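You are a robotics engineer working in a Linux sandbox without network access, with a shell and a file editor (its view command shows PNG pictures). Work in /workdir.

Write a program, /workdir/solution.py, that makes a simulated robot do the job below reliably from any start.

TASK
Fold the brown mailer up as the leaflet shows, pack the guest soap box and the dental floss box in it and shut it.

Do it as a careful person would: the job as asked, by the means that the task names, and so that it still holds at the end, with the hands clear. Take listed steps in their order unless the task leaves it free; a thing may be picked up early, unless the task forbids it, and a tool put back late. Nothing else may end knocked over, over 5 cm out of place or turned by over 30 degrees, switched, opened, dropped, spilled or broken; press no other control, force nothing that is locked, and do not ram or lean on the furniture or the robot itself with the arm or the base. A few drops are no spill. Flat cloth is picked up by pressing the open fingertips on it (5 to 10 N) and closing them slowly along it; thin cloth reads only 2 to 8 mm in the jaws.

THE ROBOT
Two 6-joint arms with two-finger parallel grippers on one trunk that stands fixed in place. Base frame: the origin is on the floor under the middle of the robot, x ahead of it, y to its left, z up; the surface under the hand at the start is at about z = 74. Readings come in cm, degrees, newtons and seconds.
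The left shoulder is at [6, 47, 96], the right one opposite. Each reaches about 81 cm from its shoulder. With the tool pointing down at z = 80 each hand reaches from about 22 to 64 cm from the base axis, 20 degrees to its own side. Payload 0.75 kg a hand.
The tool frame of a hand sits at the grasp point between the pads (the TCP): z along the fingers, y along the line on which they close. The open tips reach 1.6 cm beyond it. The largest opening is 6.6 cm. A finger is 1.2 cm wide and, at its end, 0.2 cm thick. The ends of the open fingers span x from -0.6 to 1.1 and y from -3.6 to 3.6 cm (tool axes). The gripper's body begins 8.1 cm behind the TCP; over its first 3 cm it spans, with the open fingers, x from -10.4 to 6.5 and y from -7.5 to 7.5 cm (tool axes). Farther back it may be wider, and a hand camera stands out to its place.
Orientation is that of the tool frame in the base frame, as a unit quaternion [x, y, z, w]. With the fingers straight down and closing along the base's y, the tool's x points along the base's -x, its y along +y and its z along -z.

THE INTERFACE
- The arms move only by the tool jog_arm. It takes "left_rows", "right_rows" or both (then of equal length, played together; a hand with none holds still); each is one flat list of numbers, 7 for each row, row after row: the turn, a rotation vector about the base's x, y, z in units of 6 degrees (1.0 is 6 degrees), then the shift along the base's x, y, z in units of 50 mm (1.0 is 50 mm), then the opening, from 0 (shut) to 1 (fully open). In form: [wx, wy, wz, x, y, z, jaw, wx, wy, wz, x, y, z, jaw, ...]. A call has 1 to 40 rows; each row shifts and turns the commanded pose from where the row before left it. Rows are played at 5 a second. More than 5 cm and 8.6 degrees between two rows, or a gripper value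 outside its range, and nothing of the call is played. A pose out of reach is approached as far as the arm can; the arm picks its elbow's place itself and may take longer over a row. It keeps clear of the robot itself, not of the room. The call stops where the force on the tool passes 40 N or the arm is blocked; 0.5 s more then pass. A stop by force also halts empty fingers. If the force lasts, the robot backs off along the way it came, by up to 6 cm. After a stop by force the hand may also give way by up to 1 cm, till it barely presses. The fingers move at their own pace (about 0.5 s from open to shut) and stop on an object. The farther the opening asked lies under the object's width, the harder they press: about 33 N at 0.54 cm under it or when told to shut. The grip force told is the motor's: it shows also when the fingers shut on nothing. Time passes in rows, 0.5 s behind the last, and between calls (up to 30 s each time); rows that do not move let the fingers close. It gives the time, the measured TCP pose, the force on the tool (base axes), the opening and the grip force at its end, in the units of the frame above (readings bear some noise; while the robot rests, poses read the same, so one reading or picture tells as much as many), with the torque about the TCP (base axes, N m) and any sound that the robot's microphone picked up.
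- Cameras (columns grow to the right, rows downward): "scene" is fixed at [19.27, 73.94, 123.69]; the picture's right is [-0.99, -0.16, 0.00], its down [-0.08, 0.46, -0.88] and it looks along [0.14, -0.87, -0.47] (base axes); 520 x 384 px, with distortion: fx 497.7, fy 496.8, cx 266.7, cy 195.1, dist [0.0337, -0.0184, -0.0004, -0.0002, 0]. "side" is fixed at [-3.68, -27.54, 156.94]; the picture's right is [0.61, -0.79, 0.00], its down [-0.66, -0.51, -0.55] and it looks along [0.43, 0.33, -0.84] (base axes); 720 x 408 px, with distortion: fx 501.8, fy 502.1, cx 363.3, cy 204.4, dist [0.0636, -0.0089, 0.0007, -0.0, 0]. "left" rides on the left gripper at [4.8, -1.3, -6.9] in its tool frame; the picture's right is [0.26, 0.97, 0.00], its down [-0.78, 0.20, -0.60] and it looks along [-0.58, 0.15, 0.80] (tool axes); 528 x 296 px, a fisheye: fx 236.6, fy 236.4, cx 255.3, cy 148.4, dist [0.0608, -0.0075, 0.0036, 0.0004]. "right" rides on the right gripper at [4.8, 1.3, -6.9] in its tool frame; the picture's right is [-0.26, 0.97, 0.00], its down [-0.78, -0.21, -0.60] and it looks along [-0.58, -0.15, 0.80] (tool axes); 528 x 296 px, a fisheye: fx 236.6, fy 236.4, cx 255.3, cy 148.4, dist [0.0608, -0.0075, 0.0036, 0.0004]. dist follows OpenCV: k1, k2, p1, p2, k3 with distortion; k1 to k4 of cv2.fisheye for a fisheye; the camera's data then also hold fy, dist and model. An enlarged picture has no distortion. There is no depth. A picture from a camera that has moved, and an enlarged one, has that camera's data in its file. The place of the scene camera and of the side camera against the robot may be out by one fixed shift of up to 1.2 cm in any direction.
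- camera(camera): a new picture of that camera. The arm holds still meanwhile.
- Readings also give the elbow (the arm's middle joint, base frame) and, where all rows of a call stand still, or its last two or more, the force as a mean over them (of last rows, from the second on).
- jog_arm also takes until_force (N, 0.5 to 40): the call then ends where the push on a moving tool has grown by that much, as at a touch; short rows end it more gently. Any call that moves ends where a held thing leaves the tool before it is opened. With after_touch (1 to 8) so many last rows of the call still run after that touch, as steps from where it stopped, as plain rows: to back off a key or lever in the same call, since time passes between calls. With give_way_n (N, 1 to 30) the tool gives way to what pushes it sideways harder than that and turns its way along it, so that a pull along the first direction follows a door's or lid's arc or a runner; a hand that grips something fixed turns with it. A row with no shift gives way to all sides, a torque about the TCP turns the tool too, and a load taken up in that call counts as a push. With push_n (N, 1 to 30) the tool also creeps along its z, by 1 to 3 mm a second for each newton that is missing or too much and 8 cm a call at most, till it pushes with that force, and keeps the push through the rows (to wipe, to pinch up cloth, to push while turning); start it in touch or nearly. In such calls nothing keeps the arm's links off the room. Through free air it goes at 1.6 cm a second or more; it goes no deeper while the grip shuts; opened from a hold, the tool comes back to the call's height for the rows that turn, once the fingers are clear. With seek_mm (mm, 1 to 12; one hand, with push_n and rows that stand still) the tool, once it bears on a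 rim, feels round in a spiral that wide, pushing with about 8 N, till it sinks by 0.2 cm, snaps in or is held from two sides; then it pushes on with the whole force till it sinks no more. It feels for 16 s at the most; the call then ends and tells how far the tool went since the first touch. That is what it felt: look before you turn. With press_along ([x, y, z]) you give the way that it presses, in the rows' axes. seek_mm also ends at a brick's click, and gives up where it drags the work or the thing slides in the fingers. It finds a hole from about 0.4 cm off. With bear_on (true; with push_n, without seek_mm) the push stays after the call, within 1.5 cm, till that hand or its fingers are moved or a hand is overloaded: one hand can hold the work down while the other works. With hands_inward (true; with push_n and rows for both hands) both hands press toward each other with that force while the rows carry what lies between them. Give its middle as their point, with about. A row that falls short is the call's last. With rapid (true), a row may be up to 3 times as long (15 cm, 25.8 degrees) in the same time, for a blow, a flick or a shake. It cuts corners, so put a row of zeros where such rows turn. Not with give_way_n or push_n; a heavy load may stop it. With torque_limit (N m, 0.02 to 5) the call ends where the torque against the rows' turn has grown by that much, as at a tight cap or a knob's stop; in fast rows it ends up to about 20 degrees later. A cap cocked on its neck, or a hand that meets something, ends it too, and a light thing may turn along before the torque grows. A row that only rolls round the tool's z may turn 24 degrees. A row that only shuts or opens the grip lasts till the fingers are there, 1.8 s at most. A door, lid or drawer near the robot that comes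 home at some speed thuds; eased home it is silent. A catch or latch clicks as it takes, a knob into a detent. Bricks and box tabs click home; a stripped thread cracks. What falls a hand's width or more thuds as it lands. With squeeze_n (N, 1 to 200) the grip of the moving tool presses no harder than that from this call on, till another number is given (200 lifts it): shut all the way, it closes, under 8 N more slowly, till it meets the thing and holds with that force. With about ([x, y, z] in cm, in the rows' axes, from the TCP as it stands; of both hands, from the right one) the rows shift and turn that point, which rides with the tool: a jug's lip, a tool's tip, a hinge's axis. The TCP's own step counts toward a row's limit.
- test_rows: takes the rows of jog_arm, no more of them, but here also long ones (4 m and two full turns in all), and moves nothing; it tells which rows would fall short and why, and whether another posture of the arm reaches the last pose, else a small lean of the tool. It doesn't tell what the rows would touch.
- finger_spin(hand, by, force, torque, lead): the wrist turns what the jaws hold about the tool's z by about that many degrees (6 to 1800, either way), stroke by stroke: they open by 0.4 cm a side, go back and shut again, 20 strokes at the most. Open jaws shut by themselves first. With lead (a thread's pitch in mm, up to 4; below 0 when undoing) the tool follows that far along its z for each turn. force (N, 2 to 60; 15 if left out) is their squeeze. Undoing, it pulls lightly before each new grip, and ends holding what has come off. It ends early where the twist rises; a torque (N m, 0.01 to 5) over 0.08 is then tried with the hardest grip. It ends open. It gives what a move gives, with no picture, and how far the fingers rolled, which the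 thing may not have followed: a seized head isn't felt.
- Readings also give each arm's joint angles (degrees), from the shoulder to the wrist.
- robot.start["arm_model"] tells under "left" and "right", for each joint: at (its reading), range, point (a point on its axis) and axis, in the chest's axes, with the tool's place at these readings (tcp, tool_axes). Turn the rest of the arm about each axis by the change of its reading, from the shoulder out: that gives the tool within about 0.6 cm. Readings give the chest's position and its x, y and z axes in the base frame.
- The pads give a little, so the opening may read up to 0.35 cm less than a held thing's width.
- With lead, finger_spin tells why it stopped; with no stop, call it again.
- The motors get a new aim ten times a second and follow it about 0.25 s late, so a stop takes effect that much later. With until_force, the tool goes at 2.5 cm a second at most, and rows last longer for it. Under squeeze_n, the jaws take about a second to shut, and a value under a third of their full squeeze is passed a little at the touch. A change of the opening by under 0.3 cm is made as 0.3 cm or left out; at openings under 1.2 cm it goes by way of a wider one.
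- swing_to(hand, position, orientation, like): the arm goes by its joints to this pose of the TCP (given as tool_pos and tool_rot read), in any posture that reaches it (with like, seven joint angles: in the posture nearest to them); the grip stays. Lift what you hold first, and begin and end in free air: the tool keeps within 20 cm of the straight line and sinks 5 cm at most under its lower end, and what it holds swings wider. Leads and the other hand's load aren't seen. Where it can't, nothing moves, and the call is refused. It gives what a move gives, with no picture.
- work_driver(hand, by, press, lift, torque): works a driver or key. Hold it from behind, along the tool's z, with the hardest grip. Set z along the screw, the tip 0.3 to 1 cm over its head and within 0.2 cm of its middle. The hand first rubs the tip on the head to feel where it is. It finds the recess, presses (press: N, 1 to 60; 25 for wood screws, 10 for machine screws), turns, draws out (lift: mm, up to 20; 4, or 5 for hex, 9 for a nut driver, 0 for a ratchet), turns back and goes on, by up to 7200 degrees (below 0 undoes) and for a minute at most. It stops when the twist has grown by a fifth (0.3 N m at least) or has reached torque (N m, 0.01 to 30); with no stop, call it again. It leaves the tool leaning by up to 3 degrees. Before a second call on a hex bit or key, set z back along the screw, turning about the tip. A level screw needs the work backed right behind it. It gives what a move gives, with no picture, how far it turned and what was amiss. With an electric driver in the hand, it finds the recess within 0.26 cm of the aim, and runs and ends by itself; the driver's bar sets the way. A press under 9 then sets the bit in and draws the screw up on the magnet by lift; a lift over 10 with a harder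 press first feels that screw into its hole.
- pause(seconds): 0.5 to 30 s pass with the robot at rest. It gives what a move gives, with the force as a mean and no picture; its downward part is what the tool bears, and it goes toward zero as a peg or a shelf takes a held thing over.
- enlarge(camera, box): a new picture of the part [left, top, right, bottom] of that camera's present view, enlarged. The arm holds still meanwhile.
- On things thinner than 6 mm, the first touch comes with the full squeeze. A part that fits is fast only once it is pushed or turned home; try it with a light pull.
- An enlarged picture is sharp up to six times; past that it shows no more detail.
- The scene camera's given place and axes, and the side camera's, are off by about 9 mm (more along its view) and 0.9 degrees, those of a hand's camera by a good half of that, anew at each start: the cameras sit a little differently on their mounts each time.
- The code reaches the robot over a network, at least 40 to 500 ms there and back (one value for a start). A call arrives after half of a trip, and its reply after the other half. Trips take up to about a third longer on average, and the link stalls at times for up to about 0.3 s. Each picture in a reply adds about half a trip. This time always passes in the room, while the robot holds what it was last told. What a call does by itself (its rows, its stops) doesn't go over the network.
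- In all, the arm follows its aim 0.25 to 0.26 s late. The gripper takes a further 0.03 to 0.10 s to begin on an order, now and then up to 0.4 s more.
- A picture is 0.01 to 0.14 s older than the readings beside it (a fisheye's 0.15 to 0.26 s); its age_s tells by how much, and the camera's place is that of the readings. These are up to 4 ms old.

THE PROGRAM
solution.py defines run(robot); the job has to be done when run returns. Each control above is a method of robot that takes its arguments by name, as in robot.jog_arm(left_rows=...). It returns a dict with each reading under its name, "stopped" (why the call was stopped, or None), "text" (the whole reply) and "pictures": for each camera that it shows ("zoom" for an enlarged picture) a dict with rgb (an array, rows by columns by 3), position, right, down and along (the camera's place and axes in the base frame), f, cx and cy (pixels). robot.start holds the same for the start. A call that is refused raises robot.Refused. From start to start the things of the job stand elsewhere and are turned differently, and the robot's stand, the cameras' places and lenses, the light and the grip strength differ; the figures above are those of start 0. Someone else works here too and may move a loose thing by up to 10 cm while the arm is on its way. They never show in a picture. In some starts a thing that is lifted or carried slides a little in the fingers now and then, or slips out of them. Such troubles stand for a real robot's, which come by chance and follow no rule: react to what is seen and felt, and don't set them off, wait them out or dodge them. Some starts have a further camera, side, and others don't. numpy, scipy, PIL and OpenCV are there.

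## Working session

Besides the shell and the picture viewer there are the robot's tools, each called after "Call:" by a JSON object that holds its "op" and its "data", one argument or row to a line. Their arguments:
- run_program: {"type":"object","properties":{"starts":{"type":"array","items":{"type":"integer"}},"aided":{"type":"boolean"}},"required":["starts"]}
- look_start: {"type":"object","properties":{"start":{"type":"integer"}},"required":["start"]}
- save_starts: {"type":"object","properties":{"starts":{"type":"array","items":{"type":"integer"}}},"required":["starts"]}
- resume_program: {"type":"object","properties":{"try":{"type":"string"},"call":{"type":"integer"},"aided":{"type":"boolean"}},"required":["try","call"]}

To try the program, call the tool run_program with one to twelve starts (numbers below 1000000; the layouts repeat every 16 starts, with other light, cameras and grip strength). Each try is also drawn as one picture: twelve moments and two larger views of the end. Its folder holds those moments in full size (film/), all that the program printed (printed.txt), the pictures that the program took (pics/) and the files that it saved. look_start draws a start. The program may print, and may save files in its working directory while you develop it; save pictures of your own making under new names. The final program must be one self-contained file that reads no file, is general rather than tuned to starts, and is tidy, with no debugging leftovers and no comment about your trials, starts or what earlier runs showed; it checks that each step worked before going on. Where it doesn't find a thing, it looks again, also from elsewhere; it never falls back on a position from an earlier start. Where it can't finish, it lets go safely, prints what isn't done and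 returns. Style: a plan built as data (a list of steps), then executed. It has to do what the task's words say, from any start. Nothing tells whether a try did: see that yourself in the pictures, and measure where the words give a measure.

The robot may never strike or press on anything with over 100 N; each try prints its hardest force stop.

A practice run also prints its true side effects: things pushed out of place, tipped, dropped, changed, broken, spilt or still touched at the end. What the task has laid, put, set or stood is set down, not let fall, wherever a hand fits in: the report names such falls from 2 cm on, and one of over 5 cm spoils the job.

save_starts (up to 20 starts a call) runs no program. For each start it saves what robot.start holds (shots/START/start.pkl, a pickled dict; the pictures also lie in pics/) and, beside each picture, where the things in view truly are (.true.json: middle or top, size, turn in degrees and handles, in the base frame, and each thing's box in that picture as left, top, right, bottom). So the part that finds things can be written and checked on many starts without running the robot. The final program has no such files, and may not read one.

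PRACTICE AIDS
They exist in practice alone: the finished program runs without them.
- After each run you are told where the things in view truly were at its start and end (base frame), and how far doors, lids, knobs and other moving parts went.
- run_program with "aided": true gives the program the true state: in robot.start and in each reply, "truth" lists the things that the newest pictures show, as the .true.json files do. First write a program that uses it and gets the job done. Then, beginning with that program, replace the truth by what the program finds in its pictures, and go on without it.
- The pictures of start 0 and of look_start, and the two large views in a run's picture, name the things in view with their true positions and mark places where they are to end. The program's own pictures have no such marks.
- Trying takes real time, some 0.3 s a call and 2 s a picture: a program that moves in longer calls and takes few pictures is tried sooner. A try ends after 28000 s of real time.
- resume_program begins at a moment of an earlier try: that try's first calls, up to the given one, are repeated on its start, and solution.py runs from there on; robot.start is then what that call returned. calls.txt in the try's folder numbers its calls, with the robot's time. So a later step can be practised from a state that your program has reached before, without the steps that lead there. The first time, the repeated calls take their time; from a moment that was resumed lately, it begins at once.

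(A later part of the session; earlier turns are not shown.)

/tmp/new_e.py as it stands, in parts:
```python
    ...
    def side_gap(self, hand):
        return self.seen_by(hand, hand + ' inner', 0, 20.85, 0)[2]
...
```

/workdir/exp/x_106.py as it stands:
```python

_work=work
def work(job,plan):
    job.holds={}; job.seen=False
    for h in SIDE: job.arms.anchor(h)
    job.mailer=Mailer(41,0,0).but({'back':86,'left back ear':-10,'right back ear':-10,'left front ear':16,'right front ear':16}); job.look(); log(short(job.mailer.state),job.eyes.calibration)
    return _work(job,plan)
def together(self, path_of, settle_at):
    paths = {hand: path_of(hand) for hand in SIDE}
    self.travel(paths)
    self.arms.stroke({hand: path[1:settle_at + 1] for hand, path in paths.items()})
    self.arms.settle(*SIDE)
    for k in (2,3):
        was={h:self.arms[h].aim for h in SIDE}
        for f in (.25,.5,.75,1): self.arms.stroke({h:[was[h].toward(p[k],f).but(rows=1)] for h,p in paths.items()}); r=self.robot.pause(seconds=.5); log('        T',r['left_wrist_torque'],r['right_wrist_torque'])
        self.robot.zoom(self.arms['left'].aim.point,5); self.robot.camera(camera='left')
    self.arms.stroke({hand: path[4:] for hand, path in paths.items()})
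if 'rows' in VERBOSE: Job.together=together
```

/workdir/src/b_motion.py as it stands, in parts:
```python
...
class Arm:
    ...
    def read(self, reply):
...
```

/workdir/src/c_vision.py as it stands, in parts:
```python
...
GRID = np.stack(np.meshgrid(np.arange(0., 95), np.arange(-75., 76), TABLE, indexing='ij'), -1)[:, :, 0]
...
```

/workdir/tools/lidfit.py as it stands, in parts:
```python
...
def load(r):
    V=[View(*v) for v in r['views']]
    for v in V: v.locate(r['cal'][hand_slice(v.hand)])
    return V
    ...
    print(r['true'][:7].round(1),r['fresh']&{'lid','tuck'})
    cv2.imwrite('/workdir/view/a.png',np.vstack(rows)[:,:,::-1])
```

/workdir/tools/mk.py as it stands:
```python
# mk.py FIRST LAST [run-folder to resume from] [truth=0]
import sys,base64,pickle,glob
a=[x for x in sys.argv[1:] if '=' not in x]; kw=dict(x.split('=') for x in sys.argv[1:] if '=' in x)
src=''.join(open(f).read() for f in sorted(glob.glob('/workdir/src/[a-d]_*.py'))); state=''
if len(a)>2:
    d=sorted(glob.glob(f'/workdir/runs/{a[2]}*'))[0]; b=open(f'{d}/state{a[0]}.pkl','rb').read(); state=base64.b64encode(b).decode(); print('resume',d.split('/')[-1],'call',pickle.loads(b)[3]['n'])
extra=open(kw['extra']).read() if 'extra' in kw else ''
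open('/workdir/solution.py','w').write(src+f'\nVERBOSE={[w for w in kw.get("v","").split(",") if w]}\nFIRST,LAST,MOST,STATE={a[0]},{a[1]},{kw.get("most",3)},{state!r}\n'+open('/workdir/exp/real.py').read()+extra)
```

```bash
cd /workdir && tools/e <<'EOF'
sub(D,"0.7 * self.side_gap(hand)","self.side_gap(hand)")
sub(D,"np.clip(gap / 2 + 0.1, 0.42, 0.7)","np.clip(gap / 2, 0.38, 0.65)")
EOF
python3 tools/mk.py 3 21 097_start106 most=8 v=raise,wall extra=exp/x_106.py; sed -n '/^def from_above/,/^def search_blank/p;/^def room_on_table/,/^def /p' src/c_vision.py; grep -n "^GRID" src/*.py; cat > /tmp/w.py <<'EOF'
import sys,glob,pickle,numpy as np
exec(''.join(open(f).read() for f in sorted(glob.glob('/workdir/src/[a-d]_*.py'))))
ims=[]
for d in sorted(glob.glob('runs/07[239]_*'),key=lambda d:int(d.split('start')[1]))+['runs/087_start19','runs/091_start99']:
    J=pickle.load(open(d+'/state8.pkl','rb'))[1]; room=J['room']
    im=cv2.applyColorMap(np.clip(room*10+(room>0)*70,0,255).astype(np.uint8),cv2.COLORMAP_VIRIDIS); im=cv2.resize(im,None,fx=3,fy=3,interpolation=0)
    P=lambda p:(int((p[1]-GRID[0,0,1])*3),int((p[0]-GRID[0,0,0])*3))
    b=J['places']['box']
    for n,(p,h) in J['goods'].items():
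        s=np.sign(p[1]); pts=[p,b+(-2,29*s,0),b+(-1,16.5*s,0),b]
        cv2.polylines(im,[np.array([P(q) for q in pts])],False,(0,0,255),1); cv2.circle(im,P(p),4,(255,255,255),-1)
    im=np.ascontiguousarray(im[::-1,::-1]); cv2.putText(im,d.split('start')[1],(5,20),0,.7,(255,255,255),2); ims.append(im)
ims+=[0*im]*(-len(ims)%4)
cv2.imwrite('view/a.png',np.vstack([np.hstack(ims[k:k+4]) for k in range(0,len(ims),4)]))
EOF
python3 /tmp/w.py
```

```text
resume 097_start106 call 63
def from_above(views, image_of, height=CARD):
    """A map of the table, one cell a centimetre: the mean of what the views show at each place."""
    votes = np.array([[sample(image, view.project(GRID + height * UP))
                       for image in (image_of(view) * view.open, view.open)]
                      for view in views]).sum(0)
    return votes[0] / np.maximum(votes[1], 1)


def search_blank(views):
def room_on_table(views, blank, goods):
    """For each cell of the map, how far it lies from the table's edge and from things that stand there."""
    free = (from_above(views, lambda view: view.table) > 0.6).astype(np.uint8)
    taken = [np.array([blank.at(u, v, 0) for u, v in panel['outline']]) for panel in PANELS.values()]
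    for outline in taken + [good.place + corners((-4, 4), (-4, 4), (0,)) for good in goods]:
        cells = cv2.convexHull(np.round((outline - GRID[0, 0])[:, 1::-1]).astype(np.int32))
        cv2.fillConvexPoly(free, cells, 1)
    free = cv2.morphologyEx(free, cv2.MORPH_CLOSE, cv2.getStructuringElement(cv2.MORPH_ELLIPSE, (7, 7)))
    return cv2.distanceTransform(free, cv2.DIST_L2, 5) - cv2.distanceTransform(1 - free, cv2.DIST_L2, 5)


def search_good(views, name):
src/c_vision.py:231:GRID = np.stack(np.meshgrid(np.arange(0., 95), np.arange(-75., 76), TABLE, indexing='ij'), -1)[:, :, 0]
```

View /workdir/view/a.png

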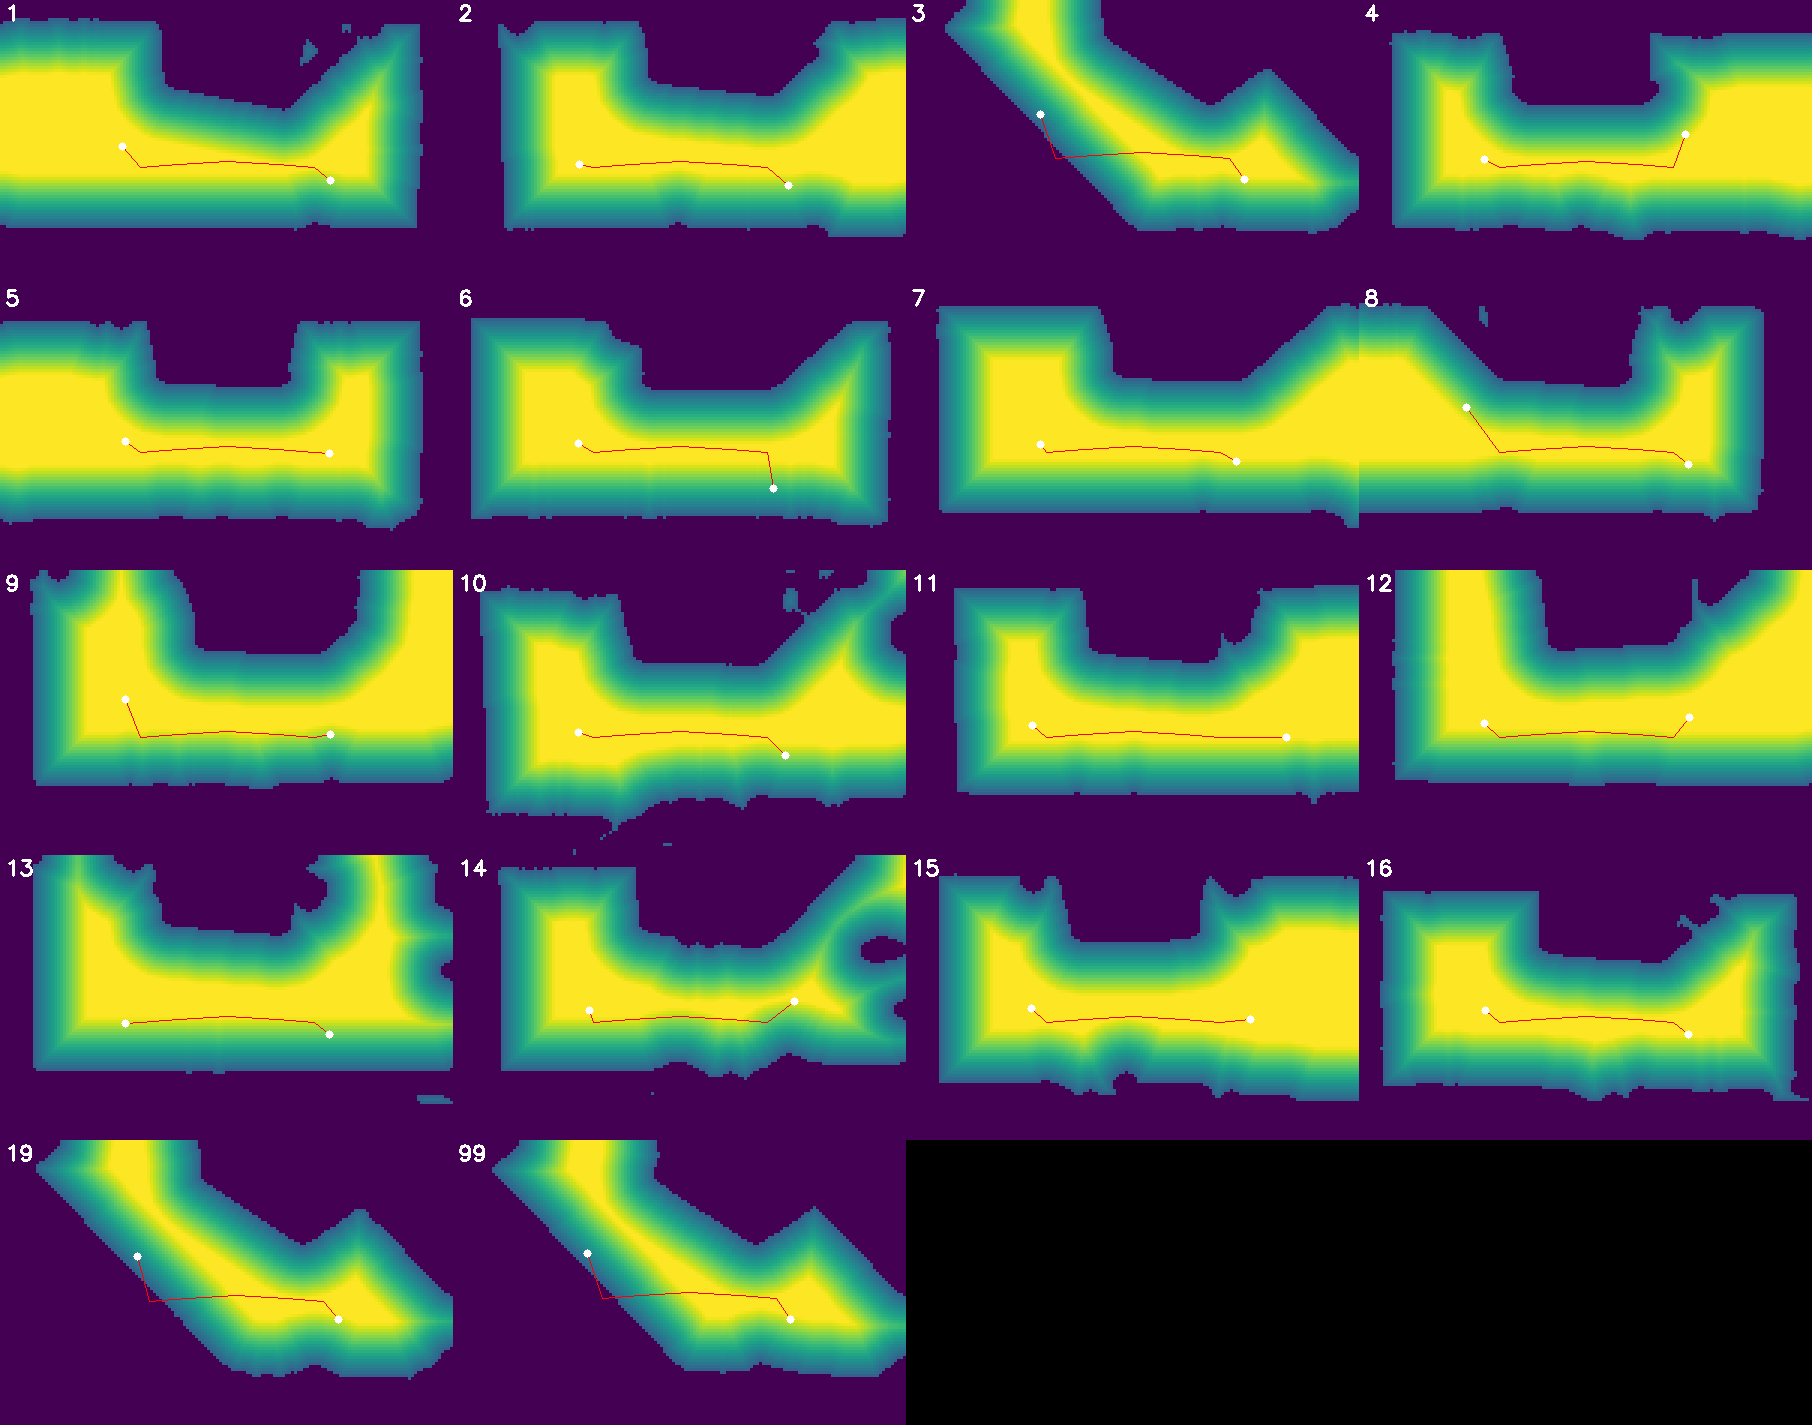

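View /workdir/runs/096_start115/film.png

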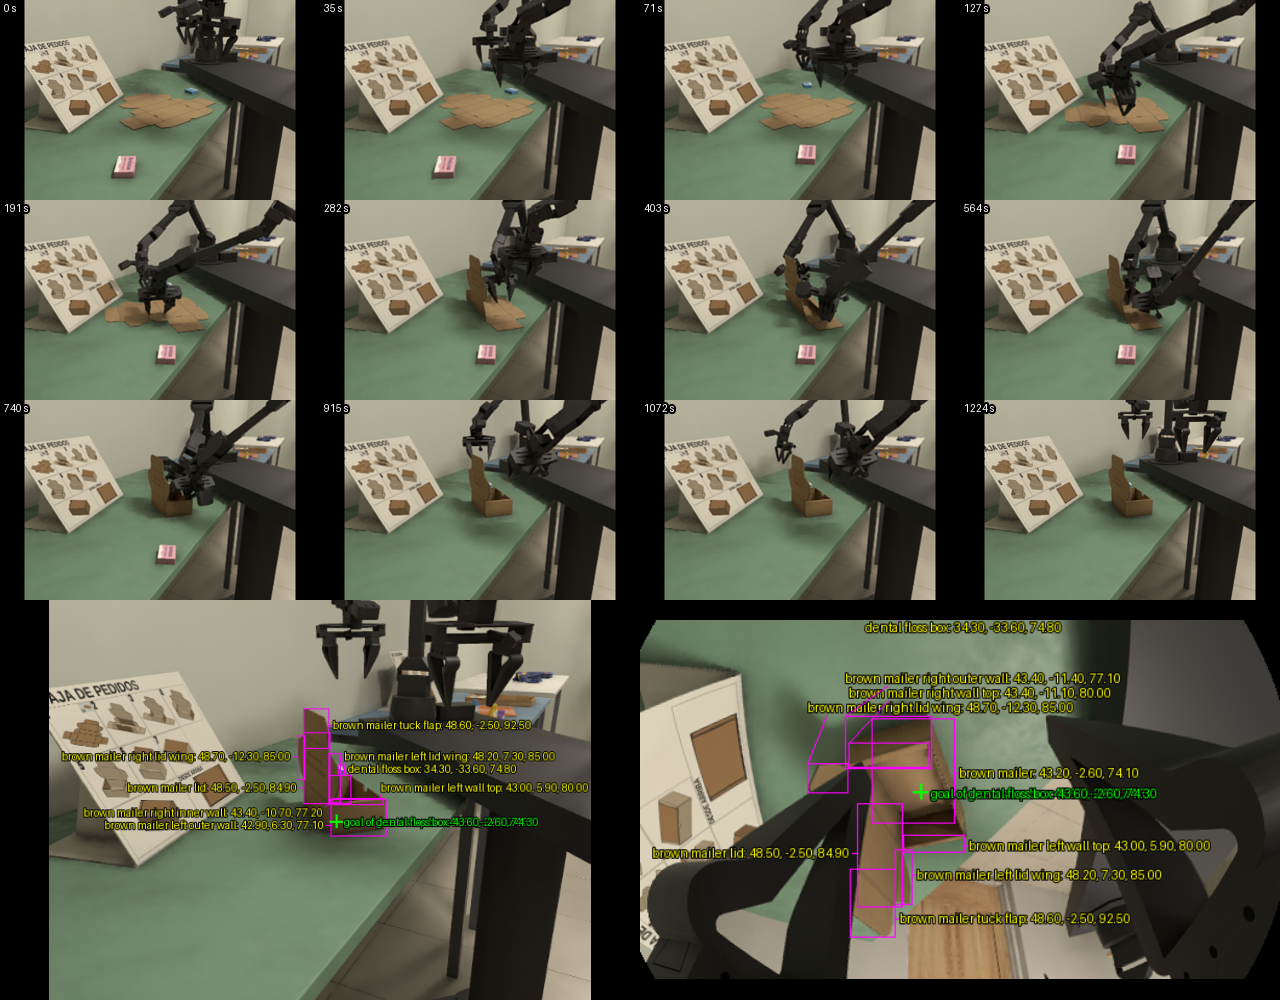

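Call:
{"op": "resume_program", "data": {
  "try": "096_start106",
  "call": 200,
  "aided": true
}}

```text
start 106: the program ran to its end; ended at 819 s after 233 calls; force stops 0; side effects: order box front is still touched; picture: runs/099_start106/film.png
truly, at the start (base frame, cm): brown mailer middle [32.9, -10.9, 74.1], turned -54.0 degrees; guest soap box middle [41.5, 24.1, 74.9], turned -87.0 degrees; brown mailer inside top [33.2, -10.7, 74.3], turned -54.0 degrees; dental floss box middle [32.9, -35.7, 74.8], turned 74.0 degrees; brown mailer right front ear middle [32.7, -24.2, 74.1], turned to -0.0 degrees (shut 90.0, open 0.0); brown mailer right wall top middle [41.6, -23.1, 74.1], turned to -0.0 degrees (shut 90.0, open 0.0); brown mailer right outer wall middle [39.7, -20.5, 74.1], turned to -0.0 degrees (shut 90.0, open 0.0); brown mailer right inner wall middle [43.5, -25.6, 74.1], turned to -0.0 degrees (shut 90.0, open 0.0); brown mailer right back ear middle [45.6, -15.0, 74.1], turned to 0.0 degrees (shut 90.0, open 0.0); brown mailer front wall middle [26.4, -15.6, 74.1], turned to 0.0 degrees (shut 90.0, open 0.0); brown mailer back wall middle [39.5, -6.2, 74.1], turned to -0.0 degrees (shut 90.0, open 0.0); brown mailer left back ear middle [33.1, 2.4, 74.1], turned to 0.0 degrees (shut 90.0, open 0.0); brown mailer left wall top middle [24.2, 1.3, 74.1], turned to -0.0 degrees (shut 90.0, open 0.0); brown mailer left outer wall middle [26.1, -1.3, 74.1], turned to -0.0 degrees (shut 90.0, open 0.0); brown mailer left inner wall middle [22.4, 3.9, 74.1], turned to -0.0 degrees (shut 90.0, open 0.0); brown mailer right lid wing middle [51.6, -9.6, 74.1], turned to 0.0 degrees (shut 90.0, open 0.0)
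truly, at the end (base frame, cm): brown mailer middle [40.8, -0.6, 74.2], turned -90.0 degrees; guest soap box middle [41.7, 33.9, 74.9], turned -75.0 degrees; brown mailer inside top [41.2, -0.6, 74.3], turned -90.0 degrees; dental floss box middle [32.9, -35.7, 74.8], turned 74.0 degrees; brown mailer front wall middle [35.6, -0.5, 77.0], turned to 90.0 degrees (shut 90.0, open 0.0); brown mailer left front ear middle [37.9, 8.0, 76.9], turned to 89.4 degrees (shut 90.0, open 0.0); brown mailer left inner wall middle [40.8, 7.6, 77.2], turned to 96.6 degrees (shut 90.0, open 0.0); brown mailer left wall top middle [40.8, 8.0, 80.0], turned to 82.6 degrees (shut 90.0, open 0.0); brown mailer left outer wall middle [40.8, 8.3, 77.1], turned to 89.6 degrees (shut 90.0, open 0.0); brown mailer left back ear middle [43.8, 7.9, 76.9], turned to 89.4 degrees (shut 90.0, open 0.0); brown mailer back wall middle [46.0, -0.6, 77.1], turned to 89.3 degrees (shut 90.0, open 0.0); brown mailer right front ear middle [37.9, -9.1, 76.9], turned to 89.4 degrees (shut 90.0, open 0.0); brown mailer lid middle [46.1, -0.6, 85.0], turned to -0.5 degrees (shut 90.0, open 0.0); brown mailer right inner wall middle [40.8, -8.7, 77.2], turned to 95.5 degrees (shut 90.0, open 0.0); brown mailer right wall top middle [40.8, -9.1, 80.0], turned to 83.8 degrees (shut 90.0, open 0.0); brown mailer right outer wall middle [40.8, -9.4, 77.1], turned to 89.5 degrees (shut 90.0, open 0.0)
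truly, parts that move: brown mailer right front ear turns from 90 (shut) to 0 (open) degrees: -0 at the start, -37 to 145.7 on the way, 89.4 at the end; brown mailer right wall top turns from 90 (shut) to 0 (open) degrees: -0 at the start, -0 to 98.1 on the way, 83.8 at the end; brown mailer right outer wall turns from 90 (shut) to 0 (open) degrees: -0 at the start, -0 to 89.5 on the way, 89.5 at the end; brown mailer right inner wall turns from 90 (shut) to 0 (open) degrees: -0 at the start, -0 to 95.5 on the way, 95.5 at the end; brown mailer right back ear turns from 90 (shut) to 0 (open) degrees: 0 at the start, -8.9 to 146.7 on the way, 89.4 at the end; brown mailer front wall turns from 90 (shut) to 0 (open) degrees: 0 at the start, 0 to 150 on the way, 90 at the end; brown mailer back wall turns from 90 (shut) to 0 (open) degrees: -0 at the start, -0 to 89.3 on the way, 89.3 at the end; brown mailer left back ear turns from 90 (shut) to 0 (open) degrees: 0 at the start, -10 to 149.5 on the way, 89.4 at the end
```

```bash
cd /workdir && wc -l src/* && grep -n "def " src/d_steps.py
```

```text
  227 src/a_model.py
  328 src/b_motion.py
  422 src/c_vision.py
  857 src/d_steps.py
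 1834 total
5:def pointing(heading, dip, roll=0, lean=0):
21:    def __init__(self, robot):
36:    def attempt(self, step):
43:    def guarded(self, step, method, *arguments):
54:    def aim(self, hand, point, axes, opening, finger=0, force=(0, 0, 0), mailer=None, **more):
62:    def seen_by(self, hand, panel, u, v, z, mailer=None):
67:    def obstacles(self):
72:    def travel(self, paths):
75:    def follow(self, hand, path, settle_at=None, **options):
86:    def together(self, path_of, settle_at):
94:    def peer(self, hand, place, axes, distance):
99:    def sight(self, hand, axes, target, distance, mailer=None):
104:    def views_from(self, axes, target, distance, mailer=None):
110:    def lookout(self):
113:    def in_reach(self):
117:    def waiting(self, hand):
120:    def stand_by(self, hand):
123:    def make_way(self, hand, aim):
128:    def look(self, unsure=()):
149:    def over(self, hand, place):
154:    def survey(self):
177:    def room_at(self, points):
180:    def best_place(self, liked, length):
190:    def hold(self, hand, how, *where):
202:    def let_go(self):
210:    def back_off(self):
225:    def withdraw(self):
232:    def pin(self, hand, place, posture, opening=0, force=19):
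238:    def clamp(self, hand, mailer=None):
242:        def at(angle, opening, **more):
250:    def work_place(self):
253:    def line_up(self):
272:        def slide(hand):
285:    def nearer_hand(self, place):
288:    def find(self, name):
311:    def slide_good(self, good, goal):
325:    def set_aside(self, name):
339:    def grip_on(self, hand, good):
351:    def pack(self, name):
366:    def lies_well(self, good):
370:    def pick(self, hand, name):
390:    def check_grip(self, hand, good):
394:    def carry(self, hand, good, goal):
423:    def flick(self, hand, edge, heading, length, angle=50, push=14):
429:        def braced(path):
444:    def flick_ear(self, hand, wall):
450:    def ear_gap(self, hand, wall):
453:    def side_gap(self, hand):
456:    def slide_under(self, start, distance, gap):
463:    def raise_wall(self, wall):
472:        def at(hand, angle, opening=0, finger=0, down=0, carried=0, **more):
480:        def fold(hand):
491:        def release(hand):
501:    def fold_ear(self, hand, wall):
507:        def at(angle, behind=0.15, **more):
521:    def flick_side(self, hand):
526:    def curl(self, hand):
530:    def raise_side(self, hand):
537:        def at(v, z, dip=34, **more):
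540:        def behind(angle):
551:    def over_side(self, hand, v, z, dip=90, lean=26, opening=0, finger=-1, **more):
556:    def roll_side(self, hand):
562:        def outside(panel, v, outer, curl=0):
567:        def on(outer, curl, radius, dip=90, lean=26):
571:        def behind(outer):
592:    def latch_side(self, hand):
604:    def fold_tuck(self, hand):
609:        def at(angle, opening=0, **more):
621:    def bend_wing(self, hand):
627:        def at(angle, opening=0, **more):
638:    def press_wing(self, hand):
644:        def at(angle, behind=0.15, **more):
660:    def steady(self, hand):
667:    def on_lid(self, hand, angle, behind=0.15, **more):
673:    def lower_lid(self, hand):
683:    def tuck_in(self, hand):
687:        def at(lid, tuck, push=0.0, gap=0.0, **more):
694:        def atop(lid, press, **more):
709:    def shut_lid(self, hand):
720:    def is_surveyed(self):
723:    def is_within(self, place):
726:    def is_by_the_lid(self, place):
729:    def is_aside(self, name):
737:    def is_cleared(self, name):
740:    def is_lined_up(self):
747:    def is_flicked(self, hand, wall):
750:    def is_lifted(self, wall):
753:    def is_upright(self, wall):
756:    def is_turned_in(self, hand, wall):
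759:    def is_edge_up(self, hand):
762:    def is_curled(self, hand):
765:    def is_raised(self, hand):
768:    def is_rolled(self, hand):
771:    def is_tray(self):
774:    def is_packed(self, name):
777:    def is_folded(self, degrees, crease):
780:    def is_square(self, wing):
783:    def is_tucked(self):
786:    def is_shut(self):
790:def panel_points(outline, gap=1.5):
808:def make_plan():
837:def work(job, plan):
850:def run(robot):
```

```bash
cd /workdir && cut -c1-200 runs/099*/log.txt | head -70
```

```text
M 40.9 0.2 0.4 | back=85 lbe=-12 lfe=14 rbe=-10 rfe=14 [-0.76 -0.43  0.04  1.5   2.09  2.82 -0.44 -0.31 -0.34  0.17 -0.31 -0.26 -0.08 -0.09  0.11  0.67  0.01 -4.15  0.77 -0.06 -0.13 -0.03 -0.3  -0.43]
      l aim [-8.56 14.12  1.09] d [0.01 0.08 0.07] F [-3.  3.  4.] 3.6
      r aim [ -8.56 -14.12   1.05] d [-0.07 -0.11  0.12] F [-5. -3.  4.] 3.6
      r aim [ -8.56 -14.12   1.05] d [-0.02 -0.08 -0.03] F [-4. -3.  4.] 3.6
      l aim [-5.63  9.85  3.44] d [0.28 0.15 0.55] F [-6.  5. 10.] 0.21
      r aim [-5.76 -9.77  3.44] d [ 0.86 -0.24  0.43] F [-3. -1.  8.] 0.21
   wait c77 M 41.9 0.4 -1.0 | front=57 back=84 lbe=-10 lfe=42 rbe=-9 rfe=40 
      l aim [-5.24 14.22  6.46] d [-0.09  0.11 -0.09] F [ 6. -4. -6.] 4.03
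      r aim [ -5.44 -14.15   6.46] d [-0.03 -0.08 -0.17] F [ 6.  5. -6.] 4.03
#4 [10] lift front wall t360 c82 M 41.5 0.6 -0.8 | front=27 back=82 lbe=-11 lfe=22 rbe=-10 rfe=22 
      l aim [-8.62 14.01  5.19] d [-0.22  0.11 -0.09] F [-3.  3.  4.] 5.0
      r aim [ -8.62 -14.01   5.19] d [-0.05 -0.23 -0.13] F [-3. -4.  4.] 5.0
      l aim [-8.62 14.01  5.19] d [-0.08 -0.06 -0.01] F [-4.  2.  4.] 5.0
      r aim [ -8.62 -14.01   5.19] d [ 0.02 -0.03 -0.07] F [-4. -3.  3.] 5.0
      l aim [-3.15  9.3   2.07] d [0.04 0.02 0.74] F [-10.   7.  14.] 0.38
      r aim [ -2.86 -10.52   2.07] d [-0.1   0.1   0.51] F [-9. -7. 13.] 0.35
   wait c90 M 41.8 -0.1 -1.0 | front=150 lfe=-36 rfe=-37 
      l aim [-6.94 14.92  5.94] d [0.04 0.03 0.04] F [ 4. -2. -8.] 3.99
      r aim [ -6.49 -16.25   5.94] d [-0.03  0.19  0.13] F [ 5.  2. -7.] 3.99
#5 [11] stand front wall up t398 c95 M 40.8 -0.1 -0.2 | front=85 lfe=-11 rfe=-14 
#6 [12] turn right front ear in t435 c114 M 41.0 -0.2 0.6 | rfe=85 
#7 [13] turn right back ear in t459 c124 M 41.0 -0.3 0.5 | rbe=86 
#8 [14] lift right side t481 c135 M 41.0 -0.3 0.3 | ri=4 UNDONE
#9 [14] lift right side t501 c145 M 40.9 -0.3 0.0 | ro=4 rt=4 
#10 [15] turn left front ear in t540 c166 M 40.9 -0.1 -0.5 | lfe=85 
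#11 [16] turn left back ear in t565 c177 M 40.9 0.0 -0.4 | back=87 lbe=87 
#12 [17] lift left side t587 c188 M 41.0 0.0 -0.3 |  UNDONE
#13 [17] lift left side t606 c197 M 41.0 -0.0 -0.3 |  UNDONE
#14 [17] lift left side t625 c206 M 41.0 0.0 -0.3 |  UNDONE
#15 [17] lift left side t644 c215 M 41.0 -0.0 -0.3 |  UNDONE
#16 [17] lift left side t663 c223 M 40.9 0.0 -0.2 |  UNDONE
#17 [17] lift left side t682 c232 M 40.9 -0.0 0.0 | lo=6 
      r aim [-0.82 -4.83  8.62] d [-0.29 -0.19  0.02] F [ 7.  7. -3.] 0.0
      r aim [-5.49 -2.6   3.94] d [-0.05 -0.4   0.28] F [-4. -5.  3.] 3.01
      r aim [-5.49 -2.6   3.94] d [ 0.07 -0.08  0.06] F [-3. -5.  3.] 3.01
      r aim [-5.38 -2.6   3.94] d [-0.09 -0.06  0.03] F [-4. -5. 13.] 0.24
      l aim [-2.2  22.2   1.15] d [-0.06 -0.07  0.01] F [-4.  2.  4.] 6.61
      l aim [-2.2   9.12  9.5 ] d [0.03 0.17 0.05] F [-6.  6.  2.] 6.61
   wait c248 M 41.0 -0.5 0.0 | front=86 lbe=89 lfe=89 lo=85 lt=7 li=5 rbe=87 rfe=86 ro=4 ri=8 
      l aim [-2.2  20.22  7.69] d [-0.14 -0.09 -0.02] F [ 6. -3. -5.] 6.61
#18 [18] raise left side t720 c253 M 40.8 -0.4 0.2 | lbe=83 lfe=82 lo=45 
   TXT call 258 heard: click
      err M -0.2 -0.0 0.7 | lfe=-13 lt=7 li=-7 share 0.69
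#19 [19] roll left side in t747 c263 M 40.8 -0.5 0.7 | lbe=80 lfe=76 lo=90 lt=90 li=90 
      r aim [-5.65 -5.57 10.79] d [-0.19 -0.12 -0.04] F [ 5.  6. -5.] 2.97
      l aim [-5.54  2.6   3.93] d [-0.08 -0.12  0.27] F [-4.  4.  3.] 3.01
      l aim [-5.54  2.6   3.93] d [-0.14  0.01 -0.03] F [ 1. -1.  1.] 3.01
      l aim [-5.15  2.6   3.95] d [-0.22 -0.01 -0.07] F [-4.  4. 14.] 0.21
      err M -0.3 0.1 0.7 | lbe=-10 lfe=-13 lt=7 li=-7 share 0.71
      r aim [ -2.2  -22.2    1.15] d [-0.11 -0.25  0.28] F [-5. -2.  4.] 6.58
      r aim [ -2.2  -22.2    1.15] d [ 0.02 -0.21  0.17] F [-5. -2.  4.] 6.58
      r aim [ -2.2  -22.2    1.15] d [ 0.12  0.02 -0.01] F [-4. -2.  4.] 6.58
      r aim [-2.2  -9.12  9.5 ] d [-0.11 -0.11  0.01] F [-5. -6.  3.] 6.61
   wait c281 M 40.8 -0.5 0.0 | front=90 back=88 lo=90 lt=83 li=97 rfe=89 ro=81 rt=6 ri=13 
      r aim [ -2.2  -20.22   7.69] d [-0.18  0.05 -0.12] F [ 8.  2. -5.] 6.58
      err M -0.2 0.1 0.7 | lbe=-10 lfe=-13 lt=7 li=-7 share 0.68
#20 [20] raise right side t791 c286 M 40.6 -0.4 0.7 | ro=38 
   TXT call 291 heard: click
      err M -0.4 0.2 0.3 | lt=6 li=-8 ri=-6 share 0.81
#21 [21] roll right side in t819 c296 M 40.4 -0.4 0.3 | lbe=89 lfe=89 rfe=89 ro=89 rt=89 ri=89 
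```

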